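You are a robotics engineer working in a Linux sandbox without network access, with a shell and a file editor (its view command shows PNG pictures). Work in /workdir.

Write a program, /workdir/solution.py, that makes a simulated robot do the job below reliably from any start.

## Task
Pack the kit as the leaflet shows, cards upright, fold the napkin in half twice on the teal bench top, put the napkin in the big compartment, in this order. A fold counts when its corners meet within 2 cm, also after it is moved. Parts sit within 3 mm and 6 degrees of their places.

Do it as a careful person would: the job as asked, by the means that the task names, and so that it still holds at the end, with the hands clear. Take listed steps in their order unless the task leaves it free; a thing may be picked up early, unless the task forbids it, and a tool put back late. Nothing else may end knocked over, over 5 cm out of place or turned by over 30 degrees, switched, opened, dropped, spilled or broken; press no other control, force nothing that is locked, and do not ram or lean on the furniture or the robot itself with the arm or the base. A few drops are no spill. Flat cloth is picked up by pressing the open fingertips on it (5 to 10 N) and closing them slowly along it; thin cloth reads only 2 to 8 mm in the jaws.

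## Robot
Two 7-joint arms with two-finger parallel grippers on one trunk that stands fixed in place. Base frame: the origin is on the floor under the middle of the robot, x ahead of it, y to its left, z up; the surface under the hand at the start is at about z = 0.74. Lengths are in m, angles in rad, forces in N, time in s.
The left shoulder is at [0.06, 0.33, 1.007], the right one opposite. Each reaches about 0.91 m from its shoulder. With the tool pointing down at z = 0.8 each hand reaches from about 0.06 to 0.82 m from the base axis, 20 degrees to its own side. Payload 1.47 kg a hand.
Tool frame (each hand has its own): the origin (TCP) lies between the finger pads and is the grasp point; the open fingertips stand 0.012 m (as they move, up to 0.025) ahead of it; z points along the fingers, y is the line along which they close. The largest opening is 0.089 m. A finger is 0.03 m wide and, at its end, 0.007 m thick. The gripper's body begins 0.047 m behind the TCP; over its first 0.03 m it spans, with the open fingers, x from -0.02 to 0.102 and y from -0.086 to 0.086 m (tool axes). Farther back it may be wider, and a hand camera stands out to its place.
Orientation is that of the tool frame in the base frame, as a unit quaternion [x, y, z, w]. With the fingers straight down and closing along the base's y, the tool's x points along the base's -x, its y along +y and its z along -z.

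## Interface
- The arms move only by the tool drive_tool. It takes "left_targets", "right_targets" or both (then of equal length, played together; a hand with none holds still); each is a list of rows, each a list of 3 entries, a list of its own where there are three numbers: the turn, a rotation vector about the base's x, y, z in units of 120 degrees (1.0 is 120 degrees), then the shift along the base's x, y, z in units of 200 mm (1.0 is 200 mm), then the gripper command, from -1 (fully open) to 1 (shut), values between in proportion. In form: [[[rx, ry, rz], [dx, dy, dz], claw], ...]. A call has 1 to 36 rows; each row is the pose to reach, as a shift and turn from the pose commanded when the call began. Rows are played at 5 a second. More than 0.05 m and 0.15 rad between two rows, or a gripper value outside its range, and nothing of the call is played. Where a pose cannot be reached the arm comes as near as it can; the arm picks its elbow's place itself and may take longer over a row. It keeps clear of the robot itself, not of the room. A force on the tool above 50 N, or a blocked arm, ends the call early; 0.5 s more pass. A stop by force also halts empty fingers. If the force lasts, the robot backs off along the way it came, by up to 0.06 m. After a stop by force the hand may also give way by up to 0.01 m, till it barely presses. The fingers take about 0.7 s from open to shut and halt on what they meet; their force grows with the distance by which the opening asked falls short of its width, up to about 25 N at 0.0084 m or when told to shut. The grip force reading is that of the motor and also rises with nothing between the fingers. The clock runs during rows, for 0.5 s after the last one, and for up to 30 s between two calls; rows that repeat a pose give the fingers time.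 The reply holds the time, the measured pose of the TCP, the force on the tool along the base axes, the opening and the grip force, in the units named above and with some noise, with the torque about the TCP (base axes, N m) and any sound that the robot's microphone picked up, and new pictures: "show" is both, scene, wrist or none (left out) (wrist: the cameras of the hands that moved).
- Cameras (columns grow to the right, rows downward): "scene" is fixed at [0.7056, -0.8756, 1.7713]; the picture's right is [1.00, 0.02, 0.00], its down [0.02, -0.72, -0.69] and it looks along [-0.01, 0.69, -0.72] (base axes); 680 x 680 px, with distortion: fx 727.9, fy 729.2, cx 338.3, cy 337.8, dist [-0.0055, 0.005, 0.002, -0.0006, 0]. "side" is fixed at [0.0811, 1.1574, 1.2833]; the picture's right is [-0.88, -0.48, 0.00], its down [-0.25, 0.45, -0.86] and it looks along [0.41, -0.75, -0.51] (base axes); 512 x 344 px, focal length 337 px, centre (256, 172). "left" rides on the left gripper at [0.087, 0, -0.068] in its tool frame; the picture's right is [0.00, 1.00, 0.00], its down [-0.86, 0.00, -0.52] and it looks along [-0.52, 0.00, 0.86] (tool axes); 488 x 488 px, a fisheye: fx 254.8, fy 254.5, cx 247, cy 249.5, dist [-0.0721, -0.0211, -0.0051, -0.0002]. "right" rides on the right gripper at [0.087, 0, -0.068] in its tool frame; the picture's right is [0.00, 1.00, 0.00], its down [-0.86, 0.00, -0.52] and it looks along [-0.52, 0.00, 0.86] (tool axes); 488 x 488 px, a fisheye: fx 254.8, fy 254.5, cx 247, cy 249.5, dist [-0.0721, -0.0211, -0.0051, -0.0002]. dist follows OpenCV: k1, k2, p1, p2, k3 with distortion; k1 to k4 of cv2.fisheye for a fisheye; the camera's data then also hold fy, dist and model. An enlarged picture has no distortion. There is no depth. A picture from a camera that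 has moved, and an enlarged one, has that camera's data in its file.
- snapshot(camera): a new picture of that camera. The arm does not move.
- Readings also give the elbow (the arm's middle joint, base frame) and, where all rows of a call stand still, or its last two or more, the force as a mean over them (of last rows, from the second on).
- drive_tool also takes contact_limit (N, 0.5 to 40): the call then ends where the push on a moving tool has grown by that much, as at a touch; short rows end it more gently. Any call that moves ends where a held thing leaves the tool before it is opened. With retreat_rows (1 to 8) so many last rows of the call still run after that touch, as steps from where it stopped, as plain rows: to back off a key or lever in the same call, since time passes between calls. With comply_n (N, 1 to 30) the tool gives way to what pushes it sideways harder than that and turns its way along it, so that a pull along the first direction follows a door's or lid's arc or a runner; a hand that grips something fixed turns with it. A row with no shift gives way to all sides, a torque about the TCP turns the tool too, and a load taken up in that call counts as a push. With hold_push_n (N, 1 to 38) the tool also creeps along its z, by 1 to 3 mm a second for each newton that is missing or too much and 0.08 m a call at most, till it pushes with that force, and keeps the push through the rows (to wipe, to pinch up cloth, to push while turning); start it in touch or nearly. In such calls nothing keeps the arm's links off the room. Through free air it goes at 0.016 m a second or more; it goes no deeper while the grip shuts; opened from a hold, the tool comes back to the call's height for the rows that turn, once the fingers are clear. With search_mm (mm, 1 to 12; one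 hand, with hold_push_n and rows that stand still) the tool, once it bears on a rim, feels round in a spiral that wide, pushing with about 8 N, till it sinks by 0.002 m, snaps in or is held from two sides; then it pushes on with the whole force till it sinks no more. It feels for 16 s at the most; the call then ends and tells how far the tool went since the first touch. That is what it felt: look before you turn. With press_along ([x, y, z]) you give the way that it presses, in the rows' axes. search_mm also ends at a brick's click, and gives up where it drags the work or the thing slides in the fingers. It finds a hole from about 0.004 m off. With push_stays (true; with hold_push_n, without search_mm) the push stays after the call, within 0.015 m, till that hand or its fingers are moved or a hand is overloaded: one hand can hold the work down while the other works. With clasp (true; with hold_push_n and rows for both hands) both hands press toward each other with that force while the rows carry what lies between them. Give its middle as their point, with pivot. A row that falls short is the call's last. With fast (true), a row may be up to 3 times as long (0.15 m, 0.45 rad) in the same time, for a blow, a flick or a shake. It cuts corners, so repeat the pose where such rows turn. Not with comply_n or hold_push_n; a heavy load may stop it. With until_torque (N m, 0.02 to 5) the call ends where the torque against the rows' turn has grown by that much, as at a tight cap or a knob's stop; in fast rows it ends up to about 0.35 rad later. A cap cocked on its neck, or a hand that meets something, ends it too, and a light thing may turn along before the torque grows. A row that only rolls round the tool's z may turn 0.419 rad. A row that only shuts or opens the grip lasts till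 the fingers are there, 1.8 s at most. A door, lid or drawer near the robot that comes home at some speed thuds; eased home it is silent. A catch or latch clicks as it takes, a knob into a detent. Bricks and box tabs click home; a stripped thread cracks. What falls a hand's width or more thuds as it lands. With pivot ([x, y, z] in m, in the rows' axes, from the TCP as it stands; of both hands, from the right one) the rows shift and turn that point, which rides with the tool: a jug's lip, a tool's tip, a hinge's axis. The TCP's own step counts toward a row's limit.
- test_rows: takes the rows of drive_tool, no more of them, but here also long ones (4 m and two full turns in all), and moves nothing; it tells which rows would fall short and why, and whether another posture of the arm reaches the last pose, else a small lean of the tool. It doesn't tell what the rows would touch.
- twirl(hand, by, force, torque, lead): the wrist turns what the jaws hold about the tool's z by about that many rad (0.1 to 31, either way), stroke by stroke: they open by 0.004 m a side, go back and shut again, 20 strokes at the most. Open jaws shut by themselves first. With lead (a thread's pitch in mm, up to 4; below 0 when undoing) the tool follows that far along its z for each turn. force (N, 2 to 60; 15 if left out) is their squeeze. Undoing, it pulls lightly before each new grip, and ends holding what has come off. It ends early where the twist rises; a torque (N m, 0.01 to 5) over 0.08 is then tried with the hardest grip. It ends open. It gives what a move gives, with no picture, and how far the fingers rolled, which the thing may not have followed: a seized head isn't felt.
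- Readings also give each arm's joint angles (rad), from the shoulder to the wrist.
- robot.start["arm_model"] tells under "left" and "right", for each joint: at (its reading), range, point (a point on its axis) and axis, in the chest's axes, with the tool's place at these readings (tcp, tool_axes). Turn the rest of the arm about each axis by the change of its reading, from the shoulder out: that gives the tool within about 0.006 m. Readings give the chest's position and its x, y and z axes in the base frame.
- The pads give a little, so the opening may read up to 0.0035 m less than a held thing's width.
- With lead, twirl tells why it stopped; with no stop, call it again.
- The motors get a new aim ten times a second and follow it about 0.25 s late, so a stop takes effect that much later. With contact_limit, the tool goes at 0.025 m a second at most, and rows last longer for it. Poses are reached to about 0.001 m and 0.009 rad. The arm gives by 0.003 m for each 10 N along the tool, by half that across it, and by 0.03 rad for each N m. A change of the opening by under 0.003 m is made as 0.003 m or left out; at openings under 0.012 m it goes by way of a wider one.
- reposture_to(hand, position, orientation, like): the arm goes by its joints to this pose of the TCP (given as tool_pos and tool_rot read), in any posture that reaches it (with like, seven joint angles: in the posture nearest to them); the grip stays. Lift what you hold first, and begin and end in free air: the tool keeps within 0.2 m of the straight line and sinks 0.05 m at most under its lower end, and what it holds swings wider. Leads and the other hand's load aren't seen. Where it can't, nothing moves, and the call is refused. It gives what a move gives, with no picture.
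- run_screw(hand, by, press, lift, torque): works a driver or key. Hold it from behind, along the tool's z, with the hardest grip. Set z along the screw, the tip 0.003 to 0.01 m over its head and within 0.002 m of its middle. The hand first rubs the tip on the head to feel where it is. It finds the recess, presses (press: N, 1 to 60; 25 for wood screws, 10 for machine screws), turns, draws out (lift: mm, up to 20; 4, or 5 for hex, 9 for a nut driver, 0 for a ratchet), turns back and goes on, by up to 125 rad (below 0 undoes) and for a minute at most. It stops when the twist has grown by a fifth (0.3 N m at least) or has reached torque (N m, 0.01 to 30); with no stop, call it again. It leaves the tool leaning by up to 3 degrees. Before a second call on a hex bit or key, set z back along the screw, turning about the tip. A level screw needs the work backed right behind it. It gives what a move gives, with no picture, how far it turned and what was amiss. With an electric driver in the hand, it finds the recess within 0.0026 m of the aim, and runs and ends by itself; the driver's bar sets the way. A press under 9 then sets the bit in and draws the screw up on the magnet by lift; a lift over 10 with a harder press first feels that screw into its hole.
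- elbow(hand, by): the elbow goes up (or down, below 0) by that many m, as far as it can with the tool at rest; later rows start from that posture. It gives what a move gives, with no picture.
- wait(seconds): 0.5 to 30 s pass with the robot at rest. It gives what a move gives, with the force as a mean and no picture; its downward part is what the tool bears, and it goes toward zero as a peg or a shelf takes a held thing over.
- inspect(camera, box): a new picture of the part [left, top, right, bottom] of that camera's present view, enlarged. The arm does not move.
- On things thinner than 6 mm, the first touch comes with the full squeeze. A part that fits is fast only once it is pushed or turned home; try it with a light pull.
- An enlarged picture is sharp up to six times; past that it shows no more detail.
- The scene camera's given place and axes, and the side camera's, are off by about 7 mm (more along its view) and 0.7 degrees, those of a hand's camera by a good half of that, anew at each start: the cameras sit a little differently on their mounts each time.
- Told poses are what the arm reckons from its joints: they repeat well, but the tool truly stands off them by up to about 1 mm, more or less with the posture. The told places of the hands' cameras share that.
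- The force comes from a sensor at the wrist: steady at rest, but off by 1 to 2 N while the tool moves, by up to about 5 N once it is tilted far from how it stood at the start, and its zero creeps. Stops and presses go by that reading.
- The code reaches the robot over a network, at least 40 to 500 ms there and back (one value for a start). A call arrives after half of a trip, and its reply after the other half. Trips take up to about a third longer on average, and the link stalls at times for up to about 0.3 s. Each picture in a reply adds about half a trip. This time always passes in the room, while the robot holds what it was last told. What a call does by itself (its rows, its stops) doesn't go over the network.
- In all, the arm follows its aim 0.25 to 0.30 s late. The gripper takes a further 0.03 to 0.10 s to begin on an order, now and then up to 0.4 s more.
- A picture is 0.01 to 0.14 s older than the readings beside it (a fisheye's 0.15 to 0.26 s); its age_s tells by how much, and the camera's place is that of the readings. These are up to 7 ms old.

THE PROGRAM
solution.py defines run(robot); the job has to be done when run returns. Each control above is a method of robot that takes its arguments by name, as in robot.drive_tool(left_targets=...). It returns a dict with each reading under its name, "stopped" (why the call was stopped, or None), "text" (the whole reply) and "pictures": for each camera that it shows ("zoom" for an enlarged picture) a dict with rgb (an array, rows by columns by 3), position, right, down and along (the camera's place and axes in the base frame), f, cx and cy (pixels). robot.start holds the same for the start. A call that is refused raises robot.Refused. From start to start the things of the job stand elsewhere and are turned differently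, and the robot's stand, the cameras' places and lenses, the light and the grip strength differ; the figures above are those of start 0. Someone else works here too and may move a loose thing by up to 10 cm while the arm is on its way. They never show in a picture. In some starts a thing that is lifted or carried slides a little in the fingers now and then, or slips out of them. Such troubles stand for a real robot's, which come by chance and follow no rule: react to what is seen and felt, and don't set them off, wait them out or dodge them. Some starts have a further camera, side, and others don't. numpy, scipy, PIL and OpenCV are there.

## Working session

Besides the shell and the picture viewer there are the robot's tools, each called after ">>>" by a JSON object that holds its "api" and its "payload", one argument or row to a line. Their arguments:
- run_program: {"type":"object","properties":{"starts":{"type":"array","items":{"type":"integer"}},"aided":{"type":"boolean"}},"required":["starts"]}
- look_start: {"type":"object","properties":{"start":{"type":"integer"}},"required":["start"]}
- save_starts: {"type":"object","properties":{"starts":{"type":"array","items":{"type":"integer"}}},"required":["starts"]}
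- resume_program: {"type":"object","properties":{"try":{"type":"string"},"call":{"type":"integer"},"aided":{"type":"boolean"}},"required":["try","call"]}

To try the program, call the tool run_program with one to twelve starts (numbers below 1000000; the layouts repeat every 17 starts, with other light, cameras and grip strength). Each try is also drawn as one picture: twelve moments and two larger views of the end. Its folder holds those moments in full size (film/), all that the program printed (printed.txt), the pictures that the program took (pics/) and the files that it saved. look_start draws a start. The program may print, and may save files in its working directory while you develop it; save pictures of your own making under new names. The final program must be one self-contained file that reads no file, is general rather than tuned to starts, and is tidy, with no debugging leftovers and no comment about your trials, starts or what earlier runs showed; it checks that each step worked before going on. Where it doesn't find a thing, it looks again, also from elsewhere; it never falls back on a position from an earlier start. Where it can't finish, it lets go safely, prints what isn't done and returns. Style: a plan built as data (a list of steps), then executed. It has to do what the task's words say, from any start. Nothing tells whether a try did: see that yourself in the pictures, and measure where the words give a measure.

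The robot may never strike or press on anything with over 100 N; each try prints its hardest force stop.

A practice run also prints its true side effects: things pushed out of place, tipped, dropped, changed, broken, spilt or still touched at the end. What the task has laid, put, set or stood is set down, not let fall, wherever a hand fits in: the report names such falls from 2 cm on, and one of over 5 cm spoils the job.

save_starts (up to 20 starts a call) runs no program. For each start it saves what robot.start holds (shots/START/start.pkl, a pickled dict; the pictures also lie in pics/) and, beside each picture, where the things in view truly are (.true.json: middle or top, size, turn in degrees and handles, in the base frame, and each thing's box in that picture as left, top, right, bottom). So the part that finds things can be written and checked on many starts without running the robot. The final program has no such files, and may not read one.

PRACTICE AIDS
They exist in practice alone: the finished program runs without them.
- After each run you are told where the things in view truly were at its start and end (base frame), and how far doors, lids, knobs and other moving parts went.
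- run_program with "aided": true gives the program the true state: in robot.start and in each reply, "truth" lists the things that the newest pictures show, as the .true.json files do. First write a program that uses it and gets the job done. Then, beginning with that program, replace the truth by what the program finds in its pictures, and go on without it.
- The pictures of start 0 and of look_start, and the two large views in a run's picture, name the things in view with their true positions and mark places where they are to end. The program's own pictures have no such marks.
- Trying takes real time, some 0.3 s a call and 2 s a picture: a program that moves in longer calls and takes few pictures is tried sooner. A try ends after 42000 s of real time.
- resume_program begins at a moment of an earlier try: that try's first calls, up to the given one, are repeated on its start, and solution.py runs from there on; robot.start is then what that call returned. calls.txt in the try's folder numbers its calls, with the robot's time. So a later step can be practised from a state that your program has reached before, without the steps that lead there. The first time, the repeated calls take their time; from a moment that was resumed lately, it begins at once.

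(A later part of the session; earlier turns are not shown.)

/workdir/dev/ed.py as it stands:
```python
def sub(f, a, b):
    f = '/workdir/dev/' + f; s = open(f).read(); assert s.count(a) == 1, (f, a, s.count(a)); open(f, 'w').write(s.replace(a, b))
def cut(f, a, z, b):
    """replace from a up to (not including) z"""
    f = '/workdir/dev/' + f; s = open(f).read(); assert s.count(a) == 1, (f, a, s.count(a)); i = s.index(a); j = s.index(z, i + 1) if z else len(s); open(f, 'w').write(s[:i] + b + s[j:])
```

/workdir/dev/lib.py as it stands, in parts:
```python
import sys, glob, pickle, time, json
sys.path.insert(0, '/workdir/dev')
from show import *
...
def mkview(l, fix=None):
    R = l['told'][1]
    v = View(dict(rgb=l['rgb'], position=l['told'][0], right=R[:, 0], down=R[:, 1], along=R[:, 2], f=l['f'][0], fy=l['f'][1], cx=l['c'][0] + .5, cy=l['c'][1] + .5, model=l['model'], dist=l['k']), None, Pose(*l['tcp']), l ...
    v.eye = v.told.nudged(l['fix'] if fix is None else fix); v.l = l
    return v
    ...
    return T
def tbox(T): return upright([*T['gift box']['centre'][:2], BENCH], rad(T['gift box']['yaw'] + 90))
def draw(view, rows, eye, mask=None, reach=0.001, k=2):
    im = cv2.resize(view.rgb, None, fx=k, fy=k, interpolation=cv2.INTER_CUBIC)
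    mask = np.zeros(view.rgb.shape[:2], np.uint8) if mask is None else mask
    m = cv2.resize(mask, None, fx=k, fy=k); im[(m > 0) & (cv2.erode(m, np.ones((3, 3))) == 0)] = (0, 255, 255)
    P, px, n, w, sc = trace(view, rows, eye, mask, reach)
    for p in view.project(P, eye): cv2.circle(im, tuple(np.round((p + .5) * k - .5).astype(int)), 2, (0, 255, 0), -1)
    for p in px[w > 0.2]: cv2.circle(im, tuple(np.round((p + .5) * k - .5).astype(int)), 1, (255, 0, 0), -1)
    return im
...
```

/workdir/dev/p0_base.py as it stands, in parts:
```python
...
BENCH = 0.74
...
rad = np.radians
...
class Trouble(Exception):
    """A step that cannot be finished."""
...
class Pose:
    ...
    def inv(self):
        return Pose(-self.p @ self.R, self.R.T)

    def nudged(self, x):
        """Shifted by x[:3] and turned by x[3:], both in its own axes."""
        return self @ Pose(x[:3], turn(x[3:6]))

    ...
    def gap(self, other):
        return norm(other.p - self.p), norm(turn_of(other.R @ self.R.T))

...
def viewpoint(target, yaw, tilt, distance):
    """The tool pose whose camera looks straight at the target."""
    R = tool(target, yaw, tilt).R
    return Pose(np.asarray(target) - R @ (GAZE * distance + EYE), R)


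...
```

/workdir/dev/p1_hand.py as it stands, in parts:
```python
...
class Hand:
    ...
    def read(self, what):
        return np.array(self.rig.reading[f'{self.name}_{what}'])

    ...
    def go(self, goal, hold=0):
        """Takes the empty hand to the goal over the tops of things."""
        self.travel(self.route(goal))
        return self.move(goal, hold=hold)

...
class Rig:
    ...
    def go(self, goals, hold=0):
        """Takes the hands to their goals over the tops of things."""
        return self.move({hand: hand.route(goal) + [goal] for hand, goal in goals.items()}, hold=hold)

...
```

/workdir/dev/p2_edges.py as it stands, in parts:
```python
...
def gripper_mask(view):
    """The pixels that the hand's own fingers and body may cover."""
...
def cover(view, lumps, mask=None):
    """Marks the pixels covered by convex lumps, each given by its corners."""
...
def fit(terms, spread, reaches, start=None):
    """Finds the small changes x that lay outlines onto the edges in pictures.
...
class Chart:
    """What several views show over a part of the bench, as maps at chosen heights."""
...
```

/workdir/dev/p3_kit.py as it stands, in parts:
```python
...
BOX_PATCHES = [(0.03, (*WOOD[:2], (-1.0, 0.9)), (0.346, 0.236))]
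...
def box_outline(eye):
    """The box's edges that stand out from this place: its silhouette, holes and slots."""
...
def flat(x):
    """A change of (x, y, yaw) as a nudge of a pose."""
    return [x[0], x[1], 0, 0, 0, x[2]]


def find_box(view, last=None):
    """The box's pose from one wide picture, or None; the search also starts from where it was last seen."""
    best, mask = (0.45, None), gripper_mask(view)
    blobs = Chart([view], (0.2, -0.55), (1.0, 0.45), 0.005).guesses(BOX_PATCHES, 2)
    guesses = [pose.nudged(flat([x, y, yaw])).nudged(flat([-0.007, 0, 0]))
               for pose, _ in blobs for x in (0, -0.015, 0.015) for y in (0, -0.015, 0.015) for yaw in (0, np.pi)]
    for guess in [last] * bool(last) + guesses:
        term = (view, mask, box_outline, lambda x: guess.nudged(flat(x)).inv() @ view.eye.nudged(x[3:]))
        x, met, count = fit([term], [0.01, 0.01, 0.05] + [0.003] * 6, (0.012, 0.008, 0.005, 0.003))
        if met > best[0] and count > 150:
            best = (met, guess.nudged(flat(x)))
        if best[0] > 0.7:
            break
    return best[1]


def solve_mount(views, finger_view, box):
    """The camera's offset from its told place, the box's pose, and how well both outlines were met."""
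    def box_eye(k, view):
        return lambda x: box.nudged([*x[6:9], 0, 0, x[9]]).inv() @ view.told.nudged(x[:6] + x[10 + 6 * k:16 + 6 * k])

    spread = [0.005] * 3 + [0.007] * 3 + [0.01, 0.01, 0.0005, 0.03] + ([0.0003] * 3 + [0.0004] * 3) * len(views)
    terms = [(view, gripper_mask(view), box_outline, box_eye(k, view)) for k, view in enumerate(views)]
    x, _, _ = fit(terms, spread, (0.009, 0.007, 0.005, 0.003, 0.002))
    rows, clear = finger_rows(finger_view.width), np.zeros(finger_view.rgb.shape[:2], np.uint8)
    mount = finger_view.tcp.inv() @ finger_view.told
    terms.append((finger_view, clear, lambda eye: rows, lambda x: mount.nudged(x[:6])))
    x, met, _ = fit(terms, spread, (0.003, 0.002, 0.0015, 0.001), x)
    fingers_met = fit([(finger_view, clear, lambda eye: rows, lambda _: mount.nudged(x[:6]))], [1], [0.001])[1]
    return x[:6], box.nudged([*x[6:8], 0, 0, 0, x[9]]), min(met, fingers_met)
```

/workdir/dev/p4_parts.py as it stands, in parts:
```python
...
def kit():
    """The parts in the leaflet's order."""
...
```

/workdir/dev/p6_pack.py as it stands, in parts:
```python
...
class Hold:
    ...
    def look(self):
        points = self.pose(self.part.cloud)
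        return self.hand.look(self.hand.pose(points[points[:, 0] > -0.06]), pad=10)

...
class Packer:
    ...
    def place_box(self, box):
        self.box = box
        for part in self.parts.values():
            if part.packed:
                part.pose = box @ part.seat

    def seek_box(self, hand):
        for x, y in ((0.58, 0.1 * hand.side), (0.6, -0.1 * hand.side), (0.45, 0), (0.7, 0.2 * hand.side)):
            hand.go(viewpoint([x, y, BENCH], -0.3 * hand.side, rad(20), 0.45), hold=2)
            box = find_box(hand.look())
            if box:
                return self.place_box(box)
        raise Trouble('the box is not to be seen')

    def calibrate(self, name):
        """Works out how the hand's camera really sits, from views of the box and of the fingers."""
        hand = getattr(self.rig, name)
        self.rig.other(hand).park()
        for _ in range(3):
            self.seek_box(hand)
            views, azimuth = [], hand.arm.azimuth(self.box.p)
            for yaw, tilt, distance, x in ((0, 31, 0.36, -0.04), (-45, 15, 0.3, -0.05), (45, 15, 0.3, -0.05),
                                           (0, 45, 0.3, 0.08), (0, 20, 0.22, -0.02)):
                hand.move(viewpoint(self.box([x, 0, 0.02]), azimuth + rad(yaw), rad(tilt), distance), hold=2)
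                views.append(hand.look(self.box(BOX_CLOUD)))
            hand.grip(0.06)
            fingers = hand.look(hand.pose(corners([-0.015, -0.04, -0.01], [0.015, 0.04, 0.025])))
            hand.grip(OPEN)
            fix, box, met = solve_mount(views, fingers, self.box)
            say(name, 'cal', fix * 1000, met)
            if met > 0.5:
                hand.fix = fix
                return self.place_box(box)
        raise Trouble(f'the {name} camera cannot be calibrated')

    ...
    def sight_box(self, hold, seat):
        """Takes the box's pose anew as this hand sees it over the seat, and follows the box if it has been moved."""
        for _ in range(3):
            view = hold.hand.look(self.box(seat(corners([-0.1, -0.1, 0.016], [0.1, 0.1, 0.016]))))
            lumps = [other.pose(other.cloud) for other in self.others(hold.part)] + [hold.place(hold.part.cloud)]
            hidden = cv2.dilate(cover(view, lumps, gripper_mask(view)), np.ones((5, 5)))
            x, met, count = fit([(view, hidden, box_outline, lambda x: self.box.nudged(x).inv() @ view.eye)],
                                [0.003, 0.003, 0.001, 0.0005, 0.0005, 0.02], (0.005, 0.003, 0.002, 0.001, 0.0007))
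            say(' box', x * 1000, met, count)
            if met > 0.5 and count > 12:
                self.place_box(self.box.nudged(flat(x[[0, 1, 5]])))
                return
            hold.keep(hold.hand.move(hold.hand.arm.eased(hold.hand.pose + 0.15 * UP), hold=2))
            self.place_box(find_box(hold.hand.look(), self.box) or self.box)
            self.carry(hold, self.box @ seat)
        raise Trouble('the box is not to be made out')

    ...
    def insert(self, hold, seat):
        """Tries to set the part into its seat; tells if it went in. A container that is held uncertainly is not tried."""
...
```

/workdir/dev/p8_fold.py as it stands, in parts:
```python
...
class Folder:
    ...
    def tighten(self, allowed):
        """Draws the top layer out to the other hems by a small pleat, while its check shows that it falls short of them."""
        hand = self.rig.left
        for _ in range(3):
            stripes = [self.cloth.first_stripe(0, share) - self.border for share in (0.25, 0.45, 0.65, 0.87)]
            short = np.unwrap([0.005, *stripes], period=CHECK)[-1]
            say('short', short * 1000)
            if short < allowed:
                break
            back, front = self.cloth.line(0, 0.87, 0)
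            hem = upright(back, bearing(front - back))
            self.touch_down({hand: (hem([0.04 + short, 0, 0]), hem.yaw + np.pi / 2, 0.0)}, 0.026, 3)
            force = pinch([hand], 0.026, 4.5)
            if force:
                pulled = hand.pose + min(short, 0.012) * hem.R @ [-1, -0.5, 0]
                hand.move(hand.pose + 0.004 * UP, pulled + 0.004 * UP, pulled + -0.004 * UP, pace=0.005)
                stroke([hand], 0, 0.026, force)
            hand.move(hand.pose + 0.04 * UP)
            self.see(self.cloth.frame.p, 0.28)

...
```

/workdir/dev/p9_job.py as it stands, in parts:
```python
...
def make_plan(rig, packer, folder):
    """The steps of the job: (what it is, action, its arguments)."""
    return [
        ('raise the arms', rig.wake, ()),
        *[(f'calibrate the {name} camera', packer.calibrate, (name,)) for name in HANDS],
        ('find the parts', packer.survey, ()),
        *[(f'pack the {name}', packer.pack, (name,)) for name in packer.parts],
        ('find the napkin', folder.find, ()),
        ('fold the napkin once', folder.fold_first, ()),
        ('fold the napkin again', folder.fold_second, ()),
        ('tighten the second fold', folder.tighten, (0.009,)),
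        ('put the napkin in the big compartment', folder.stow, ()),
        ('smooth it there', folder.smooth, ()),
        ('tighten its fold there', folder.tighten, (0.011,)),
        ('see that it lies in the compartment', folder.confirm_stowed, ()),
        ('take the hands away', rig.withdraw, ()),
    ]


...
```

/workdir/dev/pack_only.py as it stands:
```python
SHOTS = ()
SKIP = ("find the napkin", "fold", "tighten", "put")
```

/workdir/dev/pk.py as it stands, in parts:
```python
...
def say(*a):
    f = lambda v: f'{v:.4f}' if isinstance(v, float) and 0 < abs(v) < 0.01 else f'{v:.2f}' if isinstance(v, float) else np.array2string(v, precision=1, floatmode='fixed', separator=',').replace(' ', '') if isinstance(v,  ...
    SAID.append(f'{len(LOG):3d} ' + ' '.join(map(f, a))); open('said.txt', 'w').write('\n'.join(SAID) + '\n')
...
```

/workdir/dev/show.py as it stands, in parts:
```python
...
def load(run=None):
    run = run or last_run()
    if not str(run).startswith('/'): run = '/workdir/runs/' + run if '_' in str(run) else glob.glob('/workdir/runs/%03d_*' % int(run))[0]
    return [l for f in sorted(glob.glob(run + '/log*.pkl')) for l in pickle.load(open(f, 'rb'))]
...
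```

```bash
cd /workdir && cat > /tmp/v1.py <<'E'
import sys, glob, pickle, numpy as np, cv2
rows=[]
for r in ('093_start94','093_start95','093_start96','093_start97'):
    L = sum((pickle.load(open(f, 'rb')) for f in sorted(glob.glob(f'runs/{r}/log*.pkl'))), [])
    S = open(f'runs/{r}/said.txt').read().split('\n')
    ims=[]
    for n in ('divider','gift card','price ticket'):
        l=[l for l in S if l[4:].startswith(n)][0]; k=int(l[:3]); print(l)
        im=L[k]['rgb']; s=260/max(im.shape[:2]); im=cv2.resize(im,None,fx=s,fy=s,interpolation=cv2.INTER_AREA); c=np.zeros((260,260,3),np.uint8); c[:im.shape[0],:im.shape[1]]=im; ims.append(c)
    rows.append(np.vstack(ims))
cv2.imwrite('/tmp/m1.png',np.hstack(rows)[...,::-1])
E
python3 /tmp/v1.py; python3 -c "
import json,glob
f=glob.glob('shots/0/**/*scene*.true.json',recursive=True)[0]; t=json.load(open(f)); t=t['things'] if isinstance(t,dict) else t
for x in t:
    if any(k in x['name'] for k in ('card','ticket','divider')): print(x)"
```

```text
 18 divider 2.17 r w6+8 sw-13 t10 r0 j125,-3,24,16 | r w6+7 sw65 t10 r0 j72,6,54,-72 0.06
 61 gift card 1.52 r w3+10 sw-7 t25 r0 j96,-3,18,11 | r w3+10 sw51 t25 r0 j131,39,23,-90 -0.17
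 64 price ticket 6.64 r w48+8 sw-9 t25 r-0 j51,-3,39,13 | r w48+4 sw-30 t25 r0 j144,-58,11,84 -0.17
 18 divider 1.76 r w6+8 sw-11 t15 r-0 j127,-4,17,15 | r w6+7 sw60 t15 r0 j89,10,43,-72 0.06
 61 gift card 1.78 r w3+10 sw-7 t25 r-0 j93,-2,20,10 | r w3+10 sw43 t25 r0 j136,44,19,-87 -0.17
 64 price ticket 3.76 r w48+8 sw21 t5 r-0 j87,1,47,-23 | r w48+4 sw-38 t5 r0 j141,-6,29,44 -0.17
 18 divider 2.96 r w6+8 sw1 t10 r0 j133,0,21,-1 | r w6+7 sw77 t10 r0 j97,8,45,-85 0.06
 61 gift card 4.74 r w3+10 sw1 t15 r0 j96,0,31,-1 | r w3+10 sw64 t15 r0 j147,30,29,-94 -0.17
 64 price ticket 20.87 r w48+8 sw27 t25 r-0 j43,7,46,-35 | r w48+4 sw-13 t25 r0 j169,-8,-7,25 -0.17
 18 divider 2.26 r w6+8 sw-13 t10 r0 j125,-3,24,16 | r w6+7 sw67 t10 r0 j71,6,54,-73 0.06
 61 gift card 1.63 r w3+10 sw-11 t25 r0 j96,-4,19,16 | r w3+10 sw53 t25 r0 j131,39,25,-93 -0.17
 64 price ticket 7.19 r w48+8 sw26 t25 r-0 j56,7,40,-34 | r w48+4 sw-28 t25 r0 j145,-59,10,82 -0.17
{'name': 'box divider', 'centre': [0.63, -0.123, 0.767], 'size': [0.218, 0.006, 0.046], 'yaw': 0.0, 'tilt': 0, 'foot_top_z': [0.744, 0.79], 'box': [240, 416, 370, 433]}
{'name': 'gift card', 'centre': [0.8, -0.122, 0.773], 'size': [0.09, 0.003, 0.058], 'yaw': 0.0, 'tilt': 1, 'foot_top_z': [0.744, 0.802], 'box': [378, 413, 433, 432]}
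{'name': 'kit price ticket', 'centre': [0.899, -0.119, 0.769], 'size': [0.048, 0.004, 0.05], 'yaw': -76.0, 'tilt': 0, 'foot_top_z': [0.744, 0.794], 'box': [457, 405, 471, 442]}
```

View /tmp/m1.png

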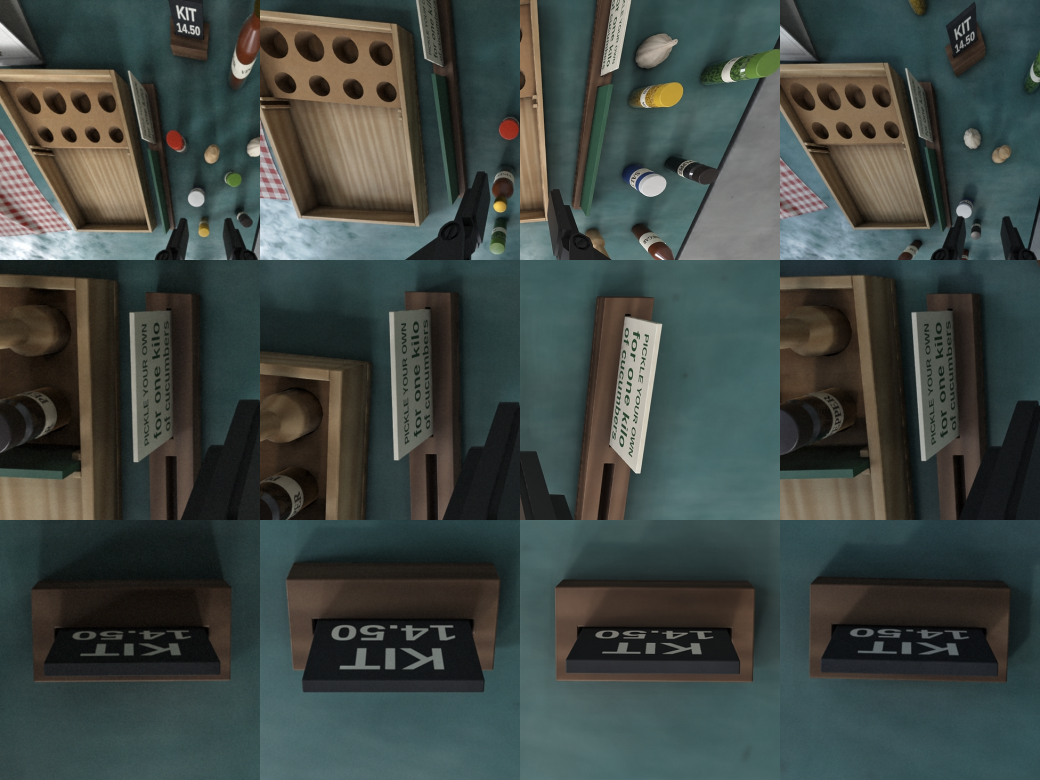

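```bash
cd /workdir && ls runs/033_start3 runs/033_start3/film; cat > /tmp/v1.py <<'E'
import sys, glob, pickle, numpy as np, cv2
L = sum((pickle.load(open(f, 'rb')) for f in sorted(glob.glob(f'runs/033_start3/log*.pkl'))), [])
for k in range(62,len(L)):
    t=L[k].get('truth')
    if t:
        t=t['things'] if isinstance(t,dict) else t
        for x in t:
            if x['name'] in('gift card',): print(k,x['centre'],x['yaw'],x['tilt'],x['foot_top_z'])
E
python3 /tmp/v1.py
```

```text
runs/033_start3:
calls.txt
film.png
printed.txt
said.txt
solution.pyls: cannot access 'runs/033_start3/film': No such file or directory
```

View /workdir/runs/033_start3/film.png

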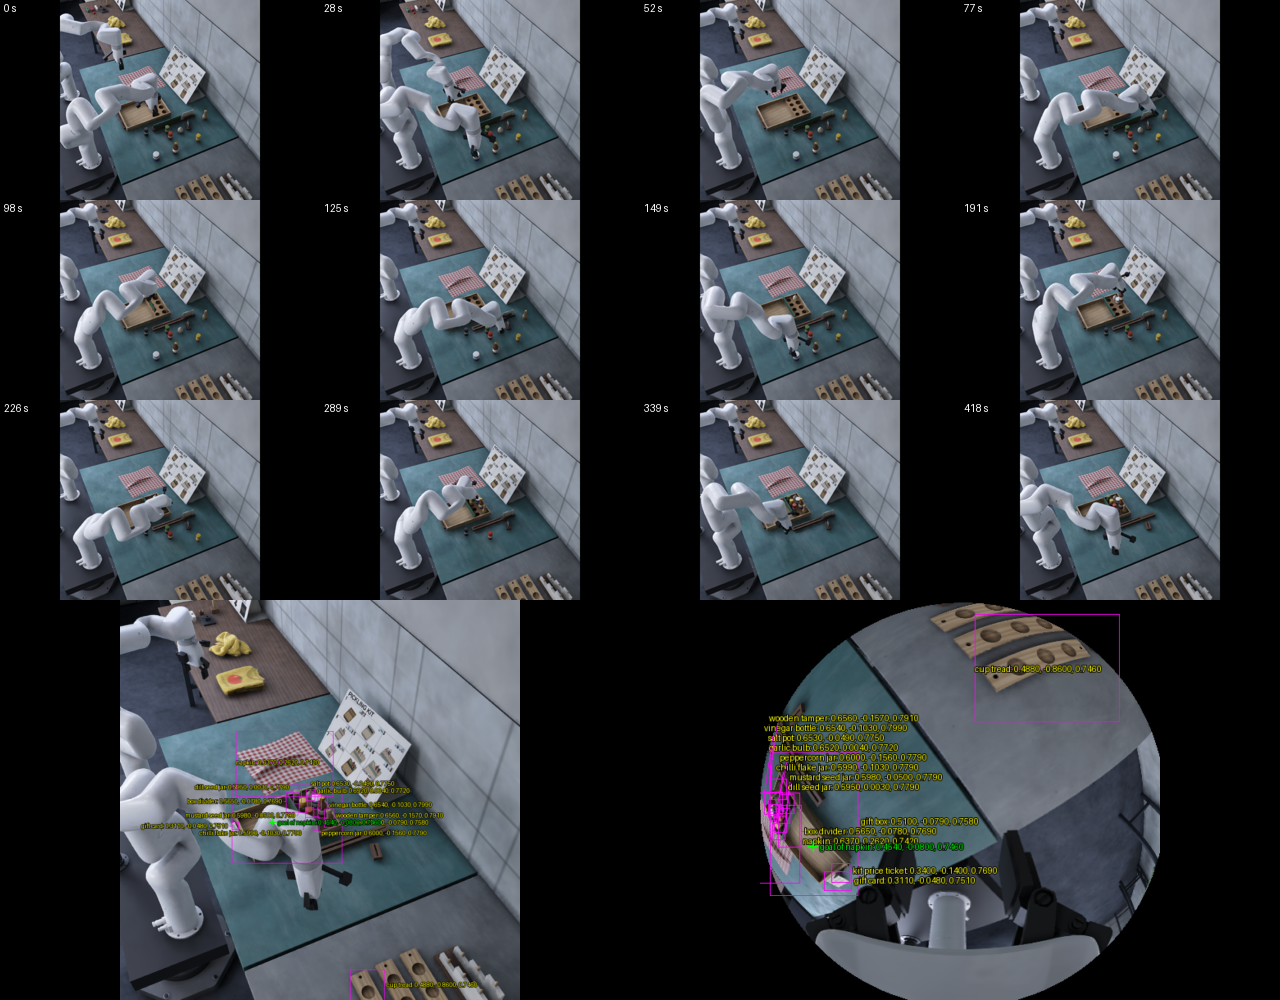

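```bash
cd /workdir && cat > /tmp/v2.py <<'E'
import sys; sys.path.insert(0,'/workdir/dev')
from lib import *
for n in range(94,102):
    L = sum((pickle.load(open(f, 'rb')) for f in sorted(glob.glob(f'runs/093_start{n}/log*.pkl'))), [])
    S=[l for l in L if l['tag']=='see']
    o=[]
    for l in (S[-1],S[-2],S[-3]):
        v=mkview(l); T=l['truth']; T={t['name']:t for t in (T['things'] if isinstance(T,dict) else T)}
        if 'gift box' not in T: o.append('none'); continue
        tb=tbox(T); t0=time.time()
        for last in (None,tb):
            b=find_box(v,last)
            o.append('-' if b is None else str(((tb.inv()@b).p[:2]*1000).round(1).tolist()+[round(np.degrees((tb.inv()@b).yaw),1)]).replace('np.float64',''))
        o.append('|')
    print(n,*o)
E
python3 /tmp/v2.py; grep -h "survey\| pre " runs/09[13]_*/said.txt runs/089*/said.txt runs/066*/said.txt | awk '$NF<0.5 || /survey/' | grep -v "^ 1[0-9] survey \[\] \[\]" | head -30
```

```text
94 - [-0.1, 0.4, (0.4)] | - [0.2, 0.5, (0.4)] | - [4.3, 0.2, (0.3)] |
95 - [-0.4, -0.1, (0.3)] | - [3.4, 0.1, (0.2)] | - [-0.5, 1.0, (0.3)] |
96 - [-0.0, 0.6, (0.1)] | - - | - - |
97 - [-0.1, 0.0, (-0.3)] | - - | - [4.8, -0.8, (-0.4)] |
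98 [-0.5, 0.1, (0.3)] [-0.4, 0.1, (0.3)] | [-0.8, 0.3, (0.3)] [-0.2, 0.3, (0.3)] | - - |
99 - [-0.4, -0.3, (-0.3)] | - [3.2, -0.2, (-0.3)] | - [-0.4, -0.1, (-0.2)] |
100 - [-0.4, 0.1, (-0.3)] | - [-3.3, 0.1, (-0.3)] | - [-0.8, 0.6, (-0.3)] |
101 - [-0.8, -0.1, (0.2)] | - [4.5, -0.2, (0.1)] | - [2.7, 0.8, (0.0)] |
 28 survey [] []
 46 survey [] []
 56 survey [] ['mustard jar']
 57  pre None [2.7,0.3,-6.4] 3.08 0.47
 65 survey [] ['mustard jar']
 22  pre None [0.0,0.0,0.0] 0.00 0.00
 30 survey [] []
 22  pre None [0.0,0.0,0.0] 0.00 0.00
 30 survey [] []
 52 survey [] []
 22  pre None [0.0,0.0,0.0] 0.00 0.00
 30 survey [] []
 37 survey [] []
 18 survey []
 18 survey []
 18 survey []
 18 survey []
 18 survey []
 18 survey []
 18 survey []
 18 survey []
 18 survey []
 18 survey []
 18 survey []
 28  pre None [2.8,-6.7,-0.0] 0.00 0.02
 32 survey []
 18 survey []
```

```bash
cd /workdir && python3 - <<'E'
import sys; sys.path.insert(0,'dev')
from ed import *
cut('dev/p3_kit.py','def find_box(view, last=None):','def solve_mount','''def find_box(view, last, contents):
    """The box's pose from one wide picture, or None. Its contents, as clouds in its frame, hide some of its edges."""
    best, mask = (0.45, None), gripper_mask(view)
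    blobs = Chart([view], (0.2, -0.55), (1.0, 0.45), 0.005).guesses(BOX_PATCHES, 2)
    guesses = [pose.nudged(flat([x, y, yaw])).nudged(flat([-0.007, 0, 0]))
               for pose, _ in blobs for x in (0, -0.015, 0.015) for y in (0, -0.015, 0.015) for yaw in (0, np.pi)]
    for guess in [last] + [guess for guess in guesses if guess.gap(last)[1] < 1] if last else guesses:
        hidden = cover(view, map(guess, contents), mask.copy())
        term = (view, hidden, box_outline, lambda x: guess.nudged(flat(x)).inv() @ view.eye.nudged(x[3:]))
        x, met, count = fit([term], [0.01, 0.01, 0.05] + [0.003] * 6, (0.012, 0.008, 0.005, 0.003))
        if met > best[0] and count > 120:
            best = (met, guess.nudged(flat(x)))
        if best[0] > 0.7:
            break
    find_box.met = best[0]  # dev
    return best[1]


''')
E
grep -n "def cut" -A6 dev/ed.py; grep -n "def solve_mount" -B4 dev/p3_kit.py; cat > /tmp/v2.py <<'E'
import sys; sys.path.insert(0,'/workdir/dev')
from lib import *
C=[p.seat(p.cloud) for p in kit()]
for n in range(94,102):
    L = sum((pickle.load(open(f, 'rb')) for f in sorted(glob.glob(f'runs/093_start{n}/log*.pkl'))), [])
    S=[l for l in L if l['tag']=='see']
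    o=[]
    for l in (S[-1],S[-2],S[-3]):
        v=mkview(l); T=l['truth']; T={t['name']:t for t in (T['things'] if isinstance(T,dict) else T)}
        if 'gift box' not in T: o.append('none'); continue
        tb=tbox(T); t0=time.time()
        for last in (tb+np.array([0.04,0.03,0]),tb+np.array([0.04,0,0]),tb):
            b=find_box(v,last,C)
            o.append('-' if b is None else ','.join(f'{a:.1f}' for a in [*(tb.inv()@b).p[:2]*1000,np.degrees((tb.inv()@b).yaw)])+f'({find_box.met:.2f})')
        o.append(f'| {time.time()-t0:.0f}s')
    print(n,*o)
E
python3 /tmp/v2.py
```

```text
3:def cut(f, a, z, b):
4-    """replace from a up to (not including) z"""
5-    f = '/workdir/dev/' + f; s = open(f).read(); assert s.count(a) == 1, (f, a, s.count(a)); i = s.index(a); j = s.index(z, i + 1) if z else len(s); open(f, 'w').write(s[:i] + b + s[j:])
96-            break
97-    return best[1]
98-
99-
100:def solve_mount(views, finger_view, box):Traceback (most recent call last):
  File "<stdin>", line 3, in <module>
  File "/workdir/dev/ed.py", line 5, in cut
    f = '/workdir/dev/' + f; s = open(f).read(); assert s.count(a) == 1, (f, a, s.count(a)); i = s.index(a); j = s.index(z, i + 1) if z else len(s); open(f, 'w').write(s[:i] + b + s[j:])
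                                 ~~~~^^^
FileNotFoundError: [Errno 2] No such file or directory: '/workdir/dev/dev/p3_kit.py'
Traceback (most recent call last):
  File "/tmp/v2.py", line 13, in <module>
    b=find_box(v,last,C)
TypeError: find_box() takes from 1 to 2 positional arguments but 3 were given
```

```bash
cd /workdir && python3 - <<'E'
import sys; sys.path.insert(0,'dev')
from ed import *
cut('p3_kit.py','def find_box(view, last=None):','def solve_mount','''def find_box(view, last, contents):
    """The box's pose from one wide picture, or None. Its contents, as clouds in its frame, hide some of its edges."""
    best, mask = (0.45, None), gripper_mask(view)
    blobs = Chart([view], (0.2, -0.55), (1.0, 0.45), 0.005).guesses(BOX_PATCHES, 2)
    guesses = [pose.nudged(flat([x, y, yaw])).nudged(flat([-0.007, 0, 0]))
               for pose, _ in blobs for x in (0, -0.015, 0.015) for y in (0, -0.015, 0.015) for yaw in (0, np.pi)]
    for guess in [last] + [guess for guess in guesses if guess.gap(last)[1] < 1] if last else guesses:
        hidden = cover(view, map(guess, contents), mask.copy())
        term = (view, hidden, box_outline, lambda x: guess.nudged(flat(x)).inv() @ view.eye.nudged(x[3:]))
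        x, met, count = fit([term], [0.01, 0.01, 0.05] + [0.003] * 6, (0.012, 0.008, 0.005, 0.003))
        if met > best[0] and count > 120:
            best = (met, guess.nudged(flat(x)))
        if best[0] > 0.7:
            break
    find_box.met = best[0]  # dev
    return best[1]


''')
E
python3 /tmp/v2.py
```

```text
94 - - -0.2,0.4,0.4(0.85) | 1s - - - | 2s - - - | 1s
95 - - - | 1s - - - | 1s - - - | 1s
96 -22.5,0.6,0.1(0.67) -22.5,0.6,0.1(0.67) -22.5,0.6,0.1(0.67) | 1s - - - | 2s - - - | 2s
97 - - - | 1s - - - | 2s - - - | 2s
98 -24.4,0.0,0.3(0.70) -24.4,0.0,0.3(0.70) -24.4,0.0,0.3(0.70) | 2s -24.8,0.2,0.3(0.65) -24.8,0.2,0.3(0.65) -24.8,0.2,0.3(0.65) | 2s - - - | 1s
99 - - - | 1s - - - | 3s - - - | 3s
100 - - - | 1s - - - | 2s - - - | 3s
101 - - - | 1s - - - | 1s - - - | 1s
```

```bash
cd /workdir && cat > /tmp/v3.py <<'E'
import sys; sys.path.insert(0,'/workdir/dev')
from lib import *
C=[p.seat(p.cloud) for p in kit()]; ims=[]
for n,k in ((98,-1),(95,-1)):
    L = sum((pickle.load(open(f, 'rb')) for f in sorted(glob.glob(f'runs/093_start{n}/log*.pkl'))), [])
    l=[l for l in L if l['tag']=='see'][k]
    v=mkview(l); T=l['truth']; T={t['name']:t for t in (T['things'] if isinstance(T,dict) else T)}; tb=tbox(T)
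    eye=tb.inv()@v.eye
    ims.append(draw(v,box_outline(eye),eye,cover(v,map(tb,C),gripper_mask(v)),0.005,2)[:700,200:800])
cv2.imwrite('/tmp/m1.png',np.hstack(ims)[...,::-1])
E
python3 /tmp/v3.py
```

```text
(no output)
```

View /tmp/m1.png

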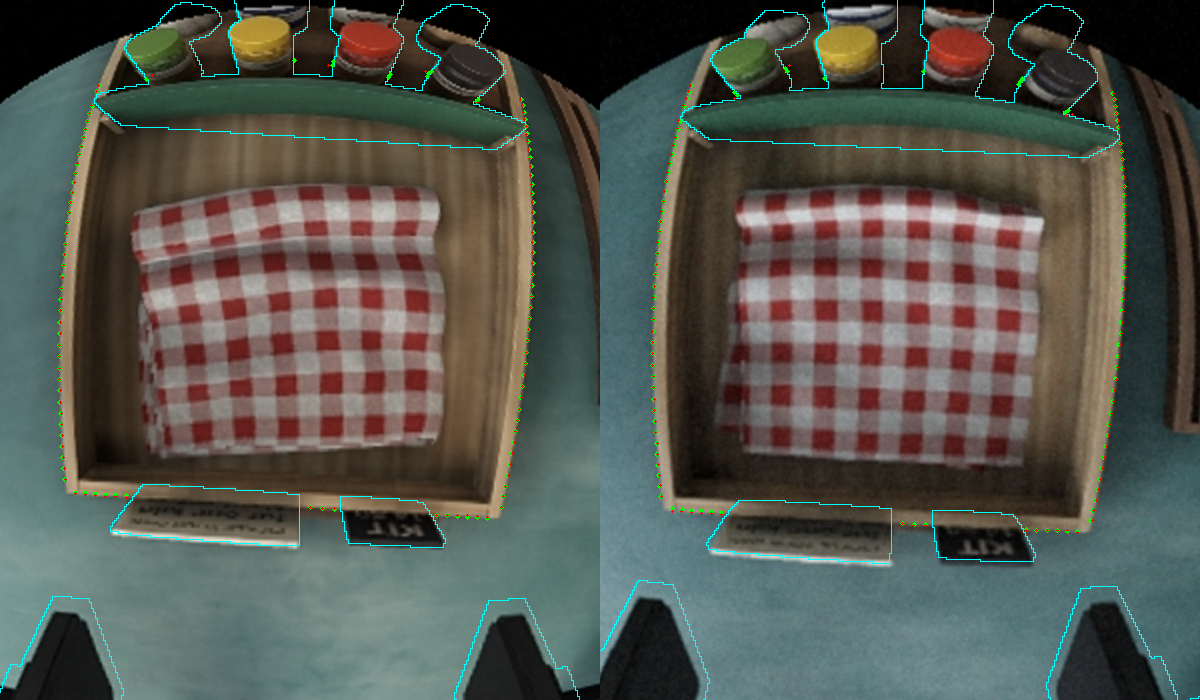

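```bash
cd /workdir && python3 - <<'E'
import sys; sys.path.insert(0,'dev')
from ed import *
sub('p3_kit.py',"        if best[0] > 0.7:\n","        if best[0] > (0.55 if guess is last else 0.7):\n")
sub('p3_kit.py',"count > 120","count > (100 if contents else 150)")
cut('p6_pack.py','    def seek_box(self, hand):','    def calibrate','''    def spot_box(self, hand):
        """Takes the box's pose from a wide picture, if that shows it."""
        box = find_box(hand.look(), self.box, [part.seat(part.cloud) for part in self.parts.values() if part.packed])
        say(' spot', find_box.met, box and self.box and (self.box.inv() @ box).p * 1000)
        self.place_box(box or self.box)
        return box

    def seek_box(self, hand):
        spots = [(0.58, 0.1 * hand.side), (0.6, -0.1 * hand.side), (0.45, 0), (0.7, 0.2 * hand.side)]
        for x, y in [self.box.p[:2], *spots] if self.box else spots:
            hand.go(viewpoint([x, y, BENCH], -0.3 * hand.side, rad(20), 0.45), hold=2)
            if self.spot_box(hand):
                return
        raise Trouble('the box is not to be seen')

''')
sub('p6_pack.py',"self.place_box(find_box(hold.hand.look(), self.box) or self.box)","self.spot_box(hold.hand)")
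sub('p9_job.py',"        ('put the napkin in","        ('find the box again', packer.seek_box, (rig.left,)),\n        ('put the napkin in")
sub('p8_fold.py',"min(short, 0.012) * hem.R","min(0.8 * short, 0.012) * hem.R")
E
sed -i 's/"tighten", "put")/"tighten", "put", "find the box again", "smooth", "see that")/' dev/pack_only.py; ./b.sh dev/pk.py dev/full.py dev/fast.py
```

```text
(no output)
```

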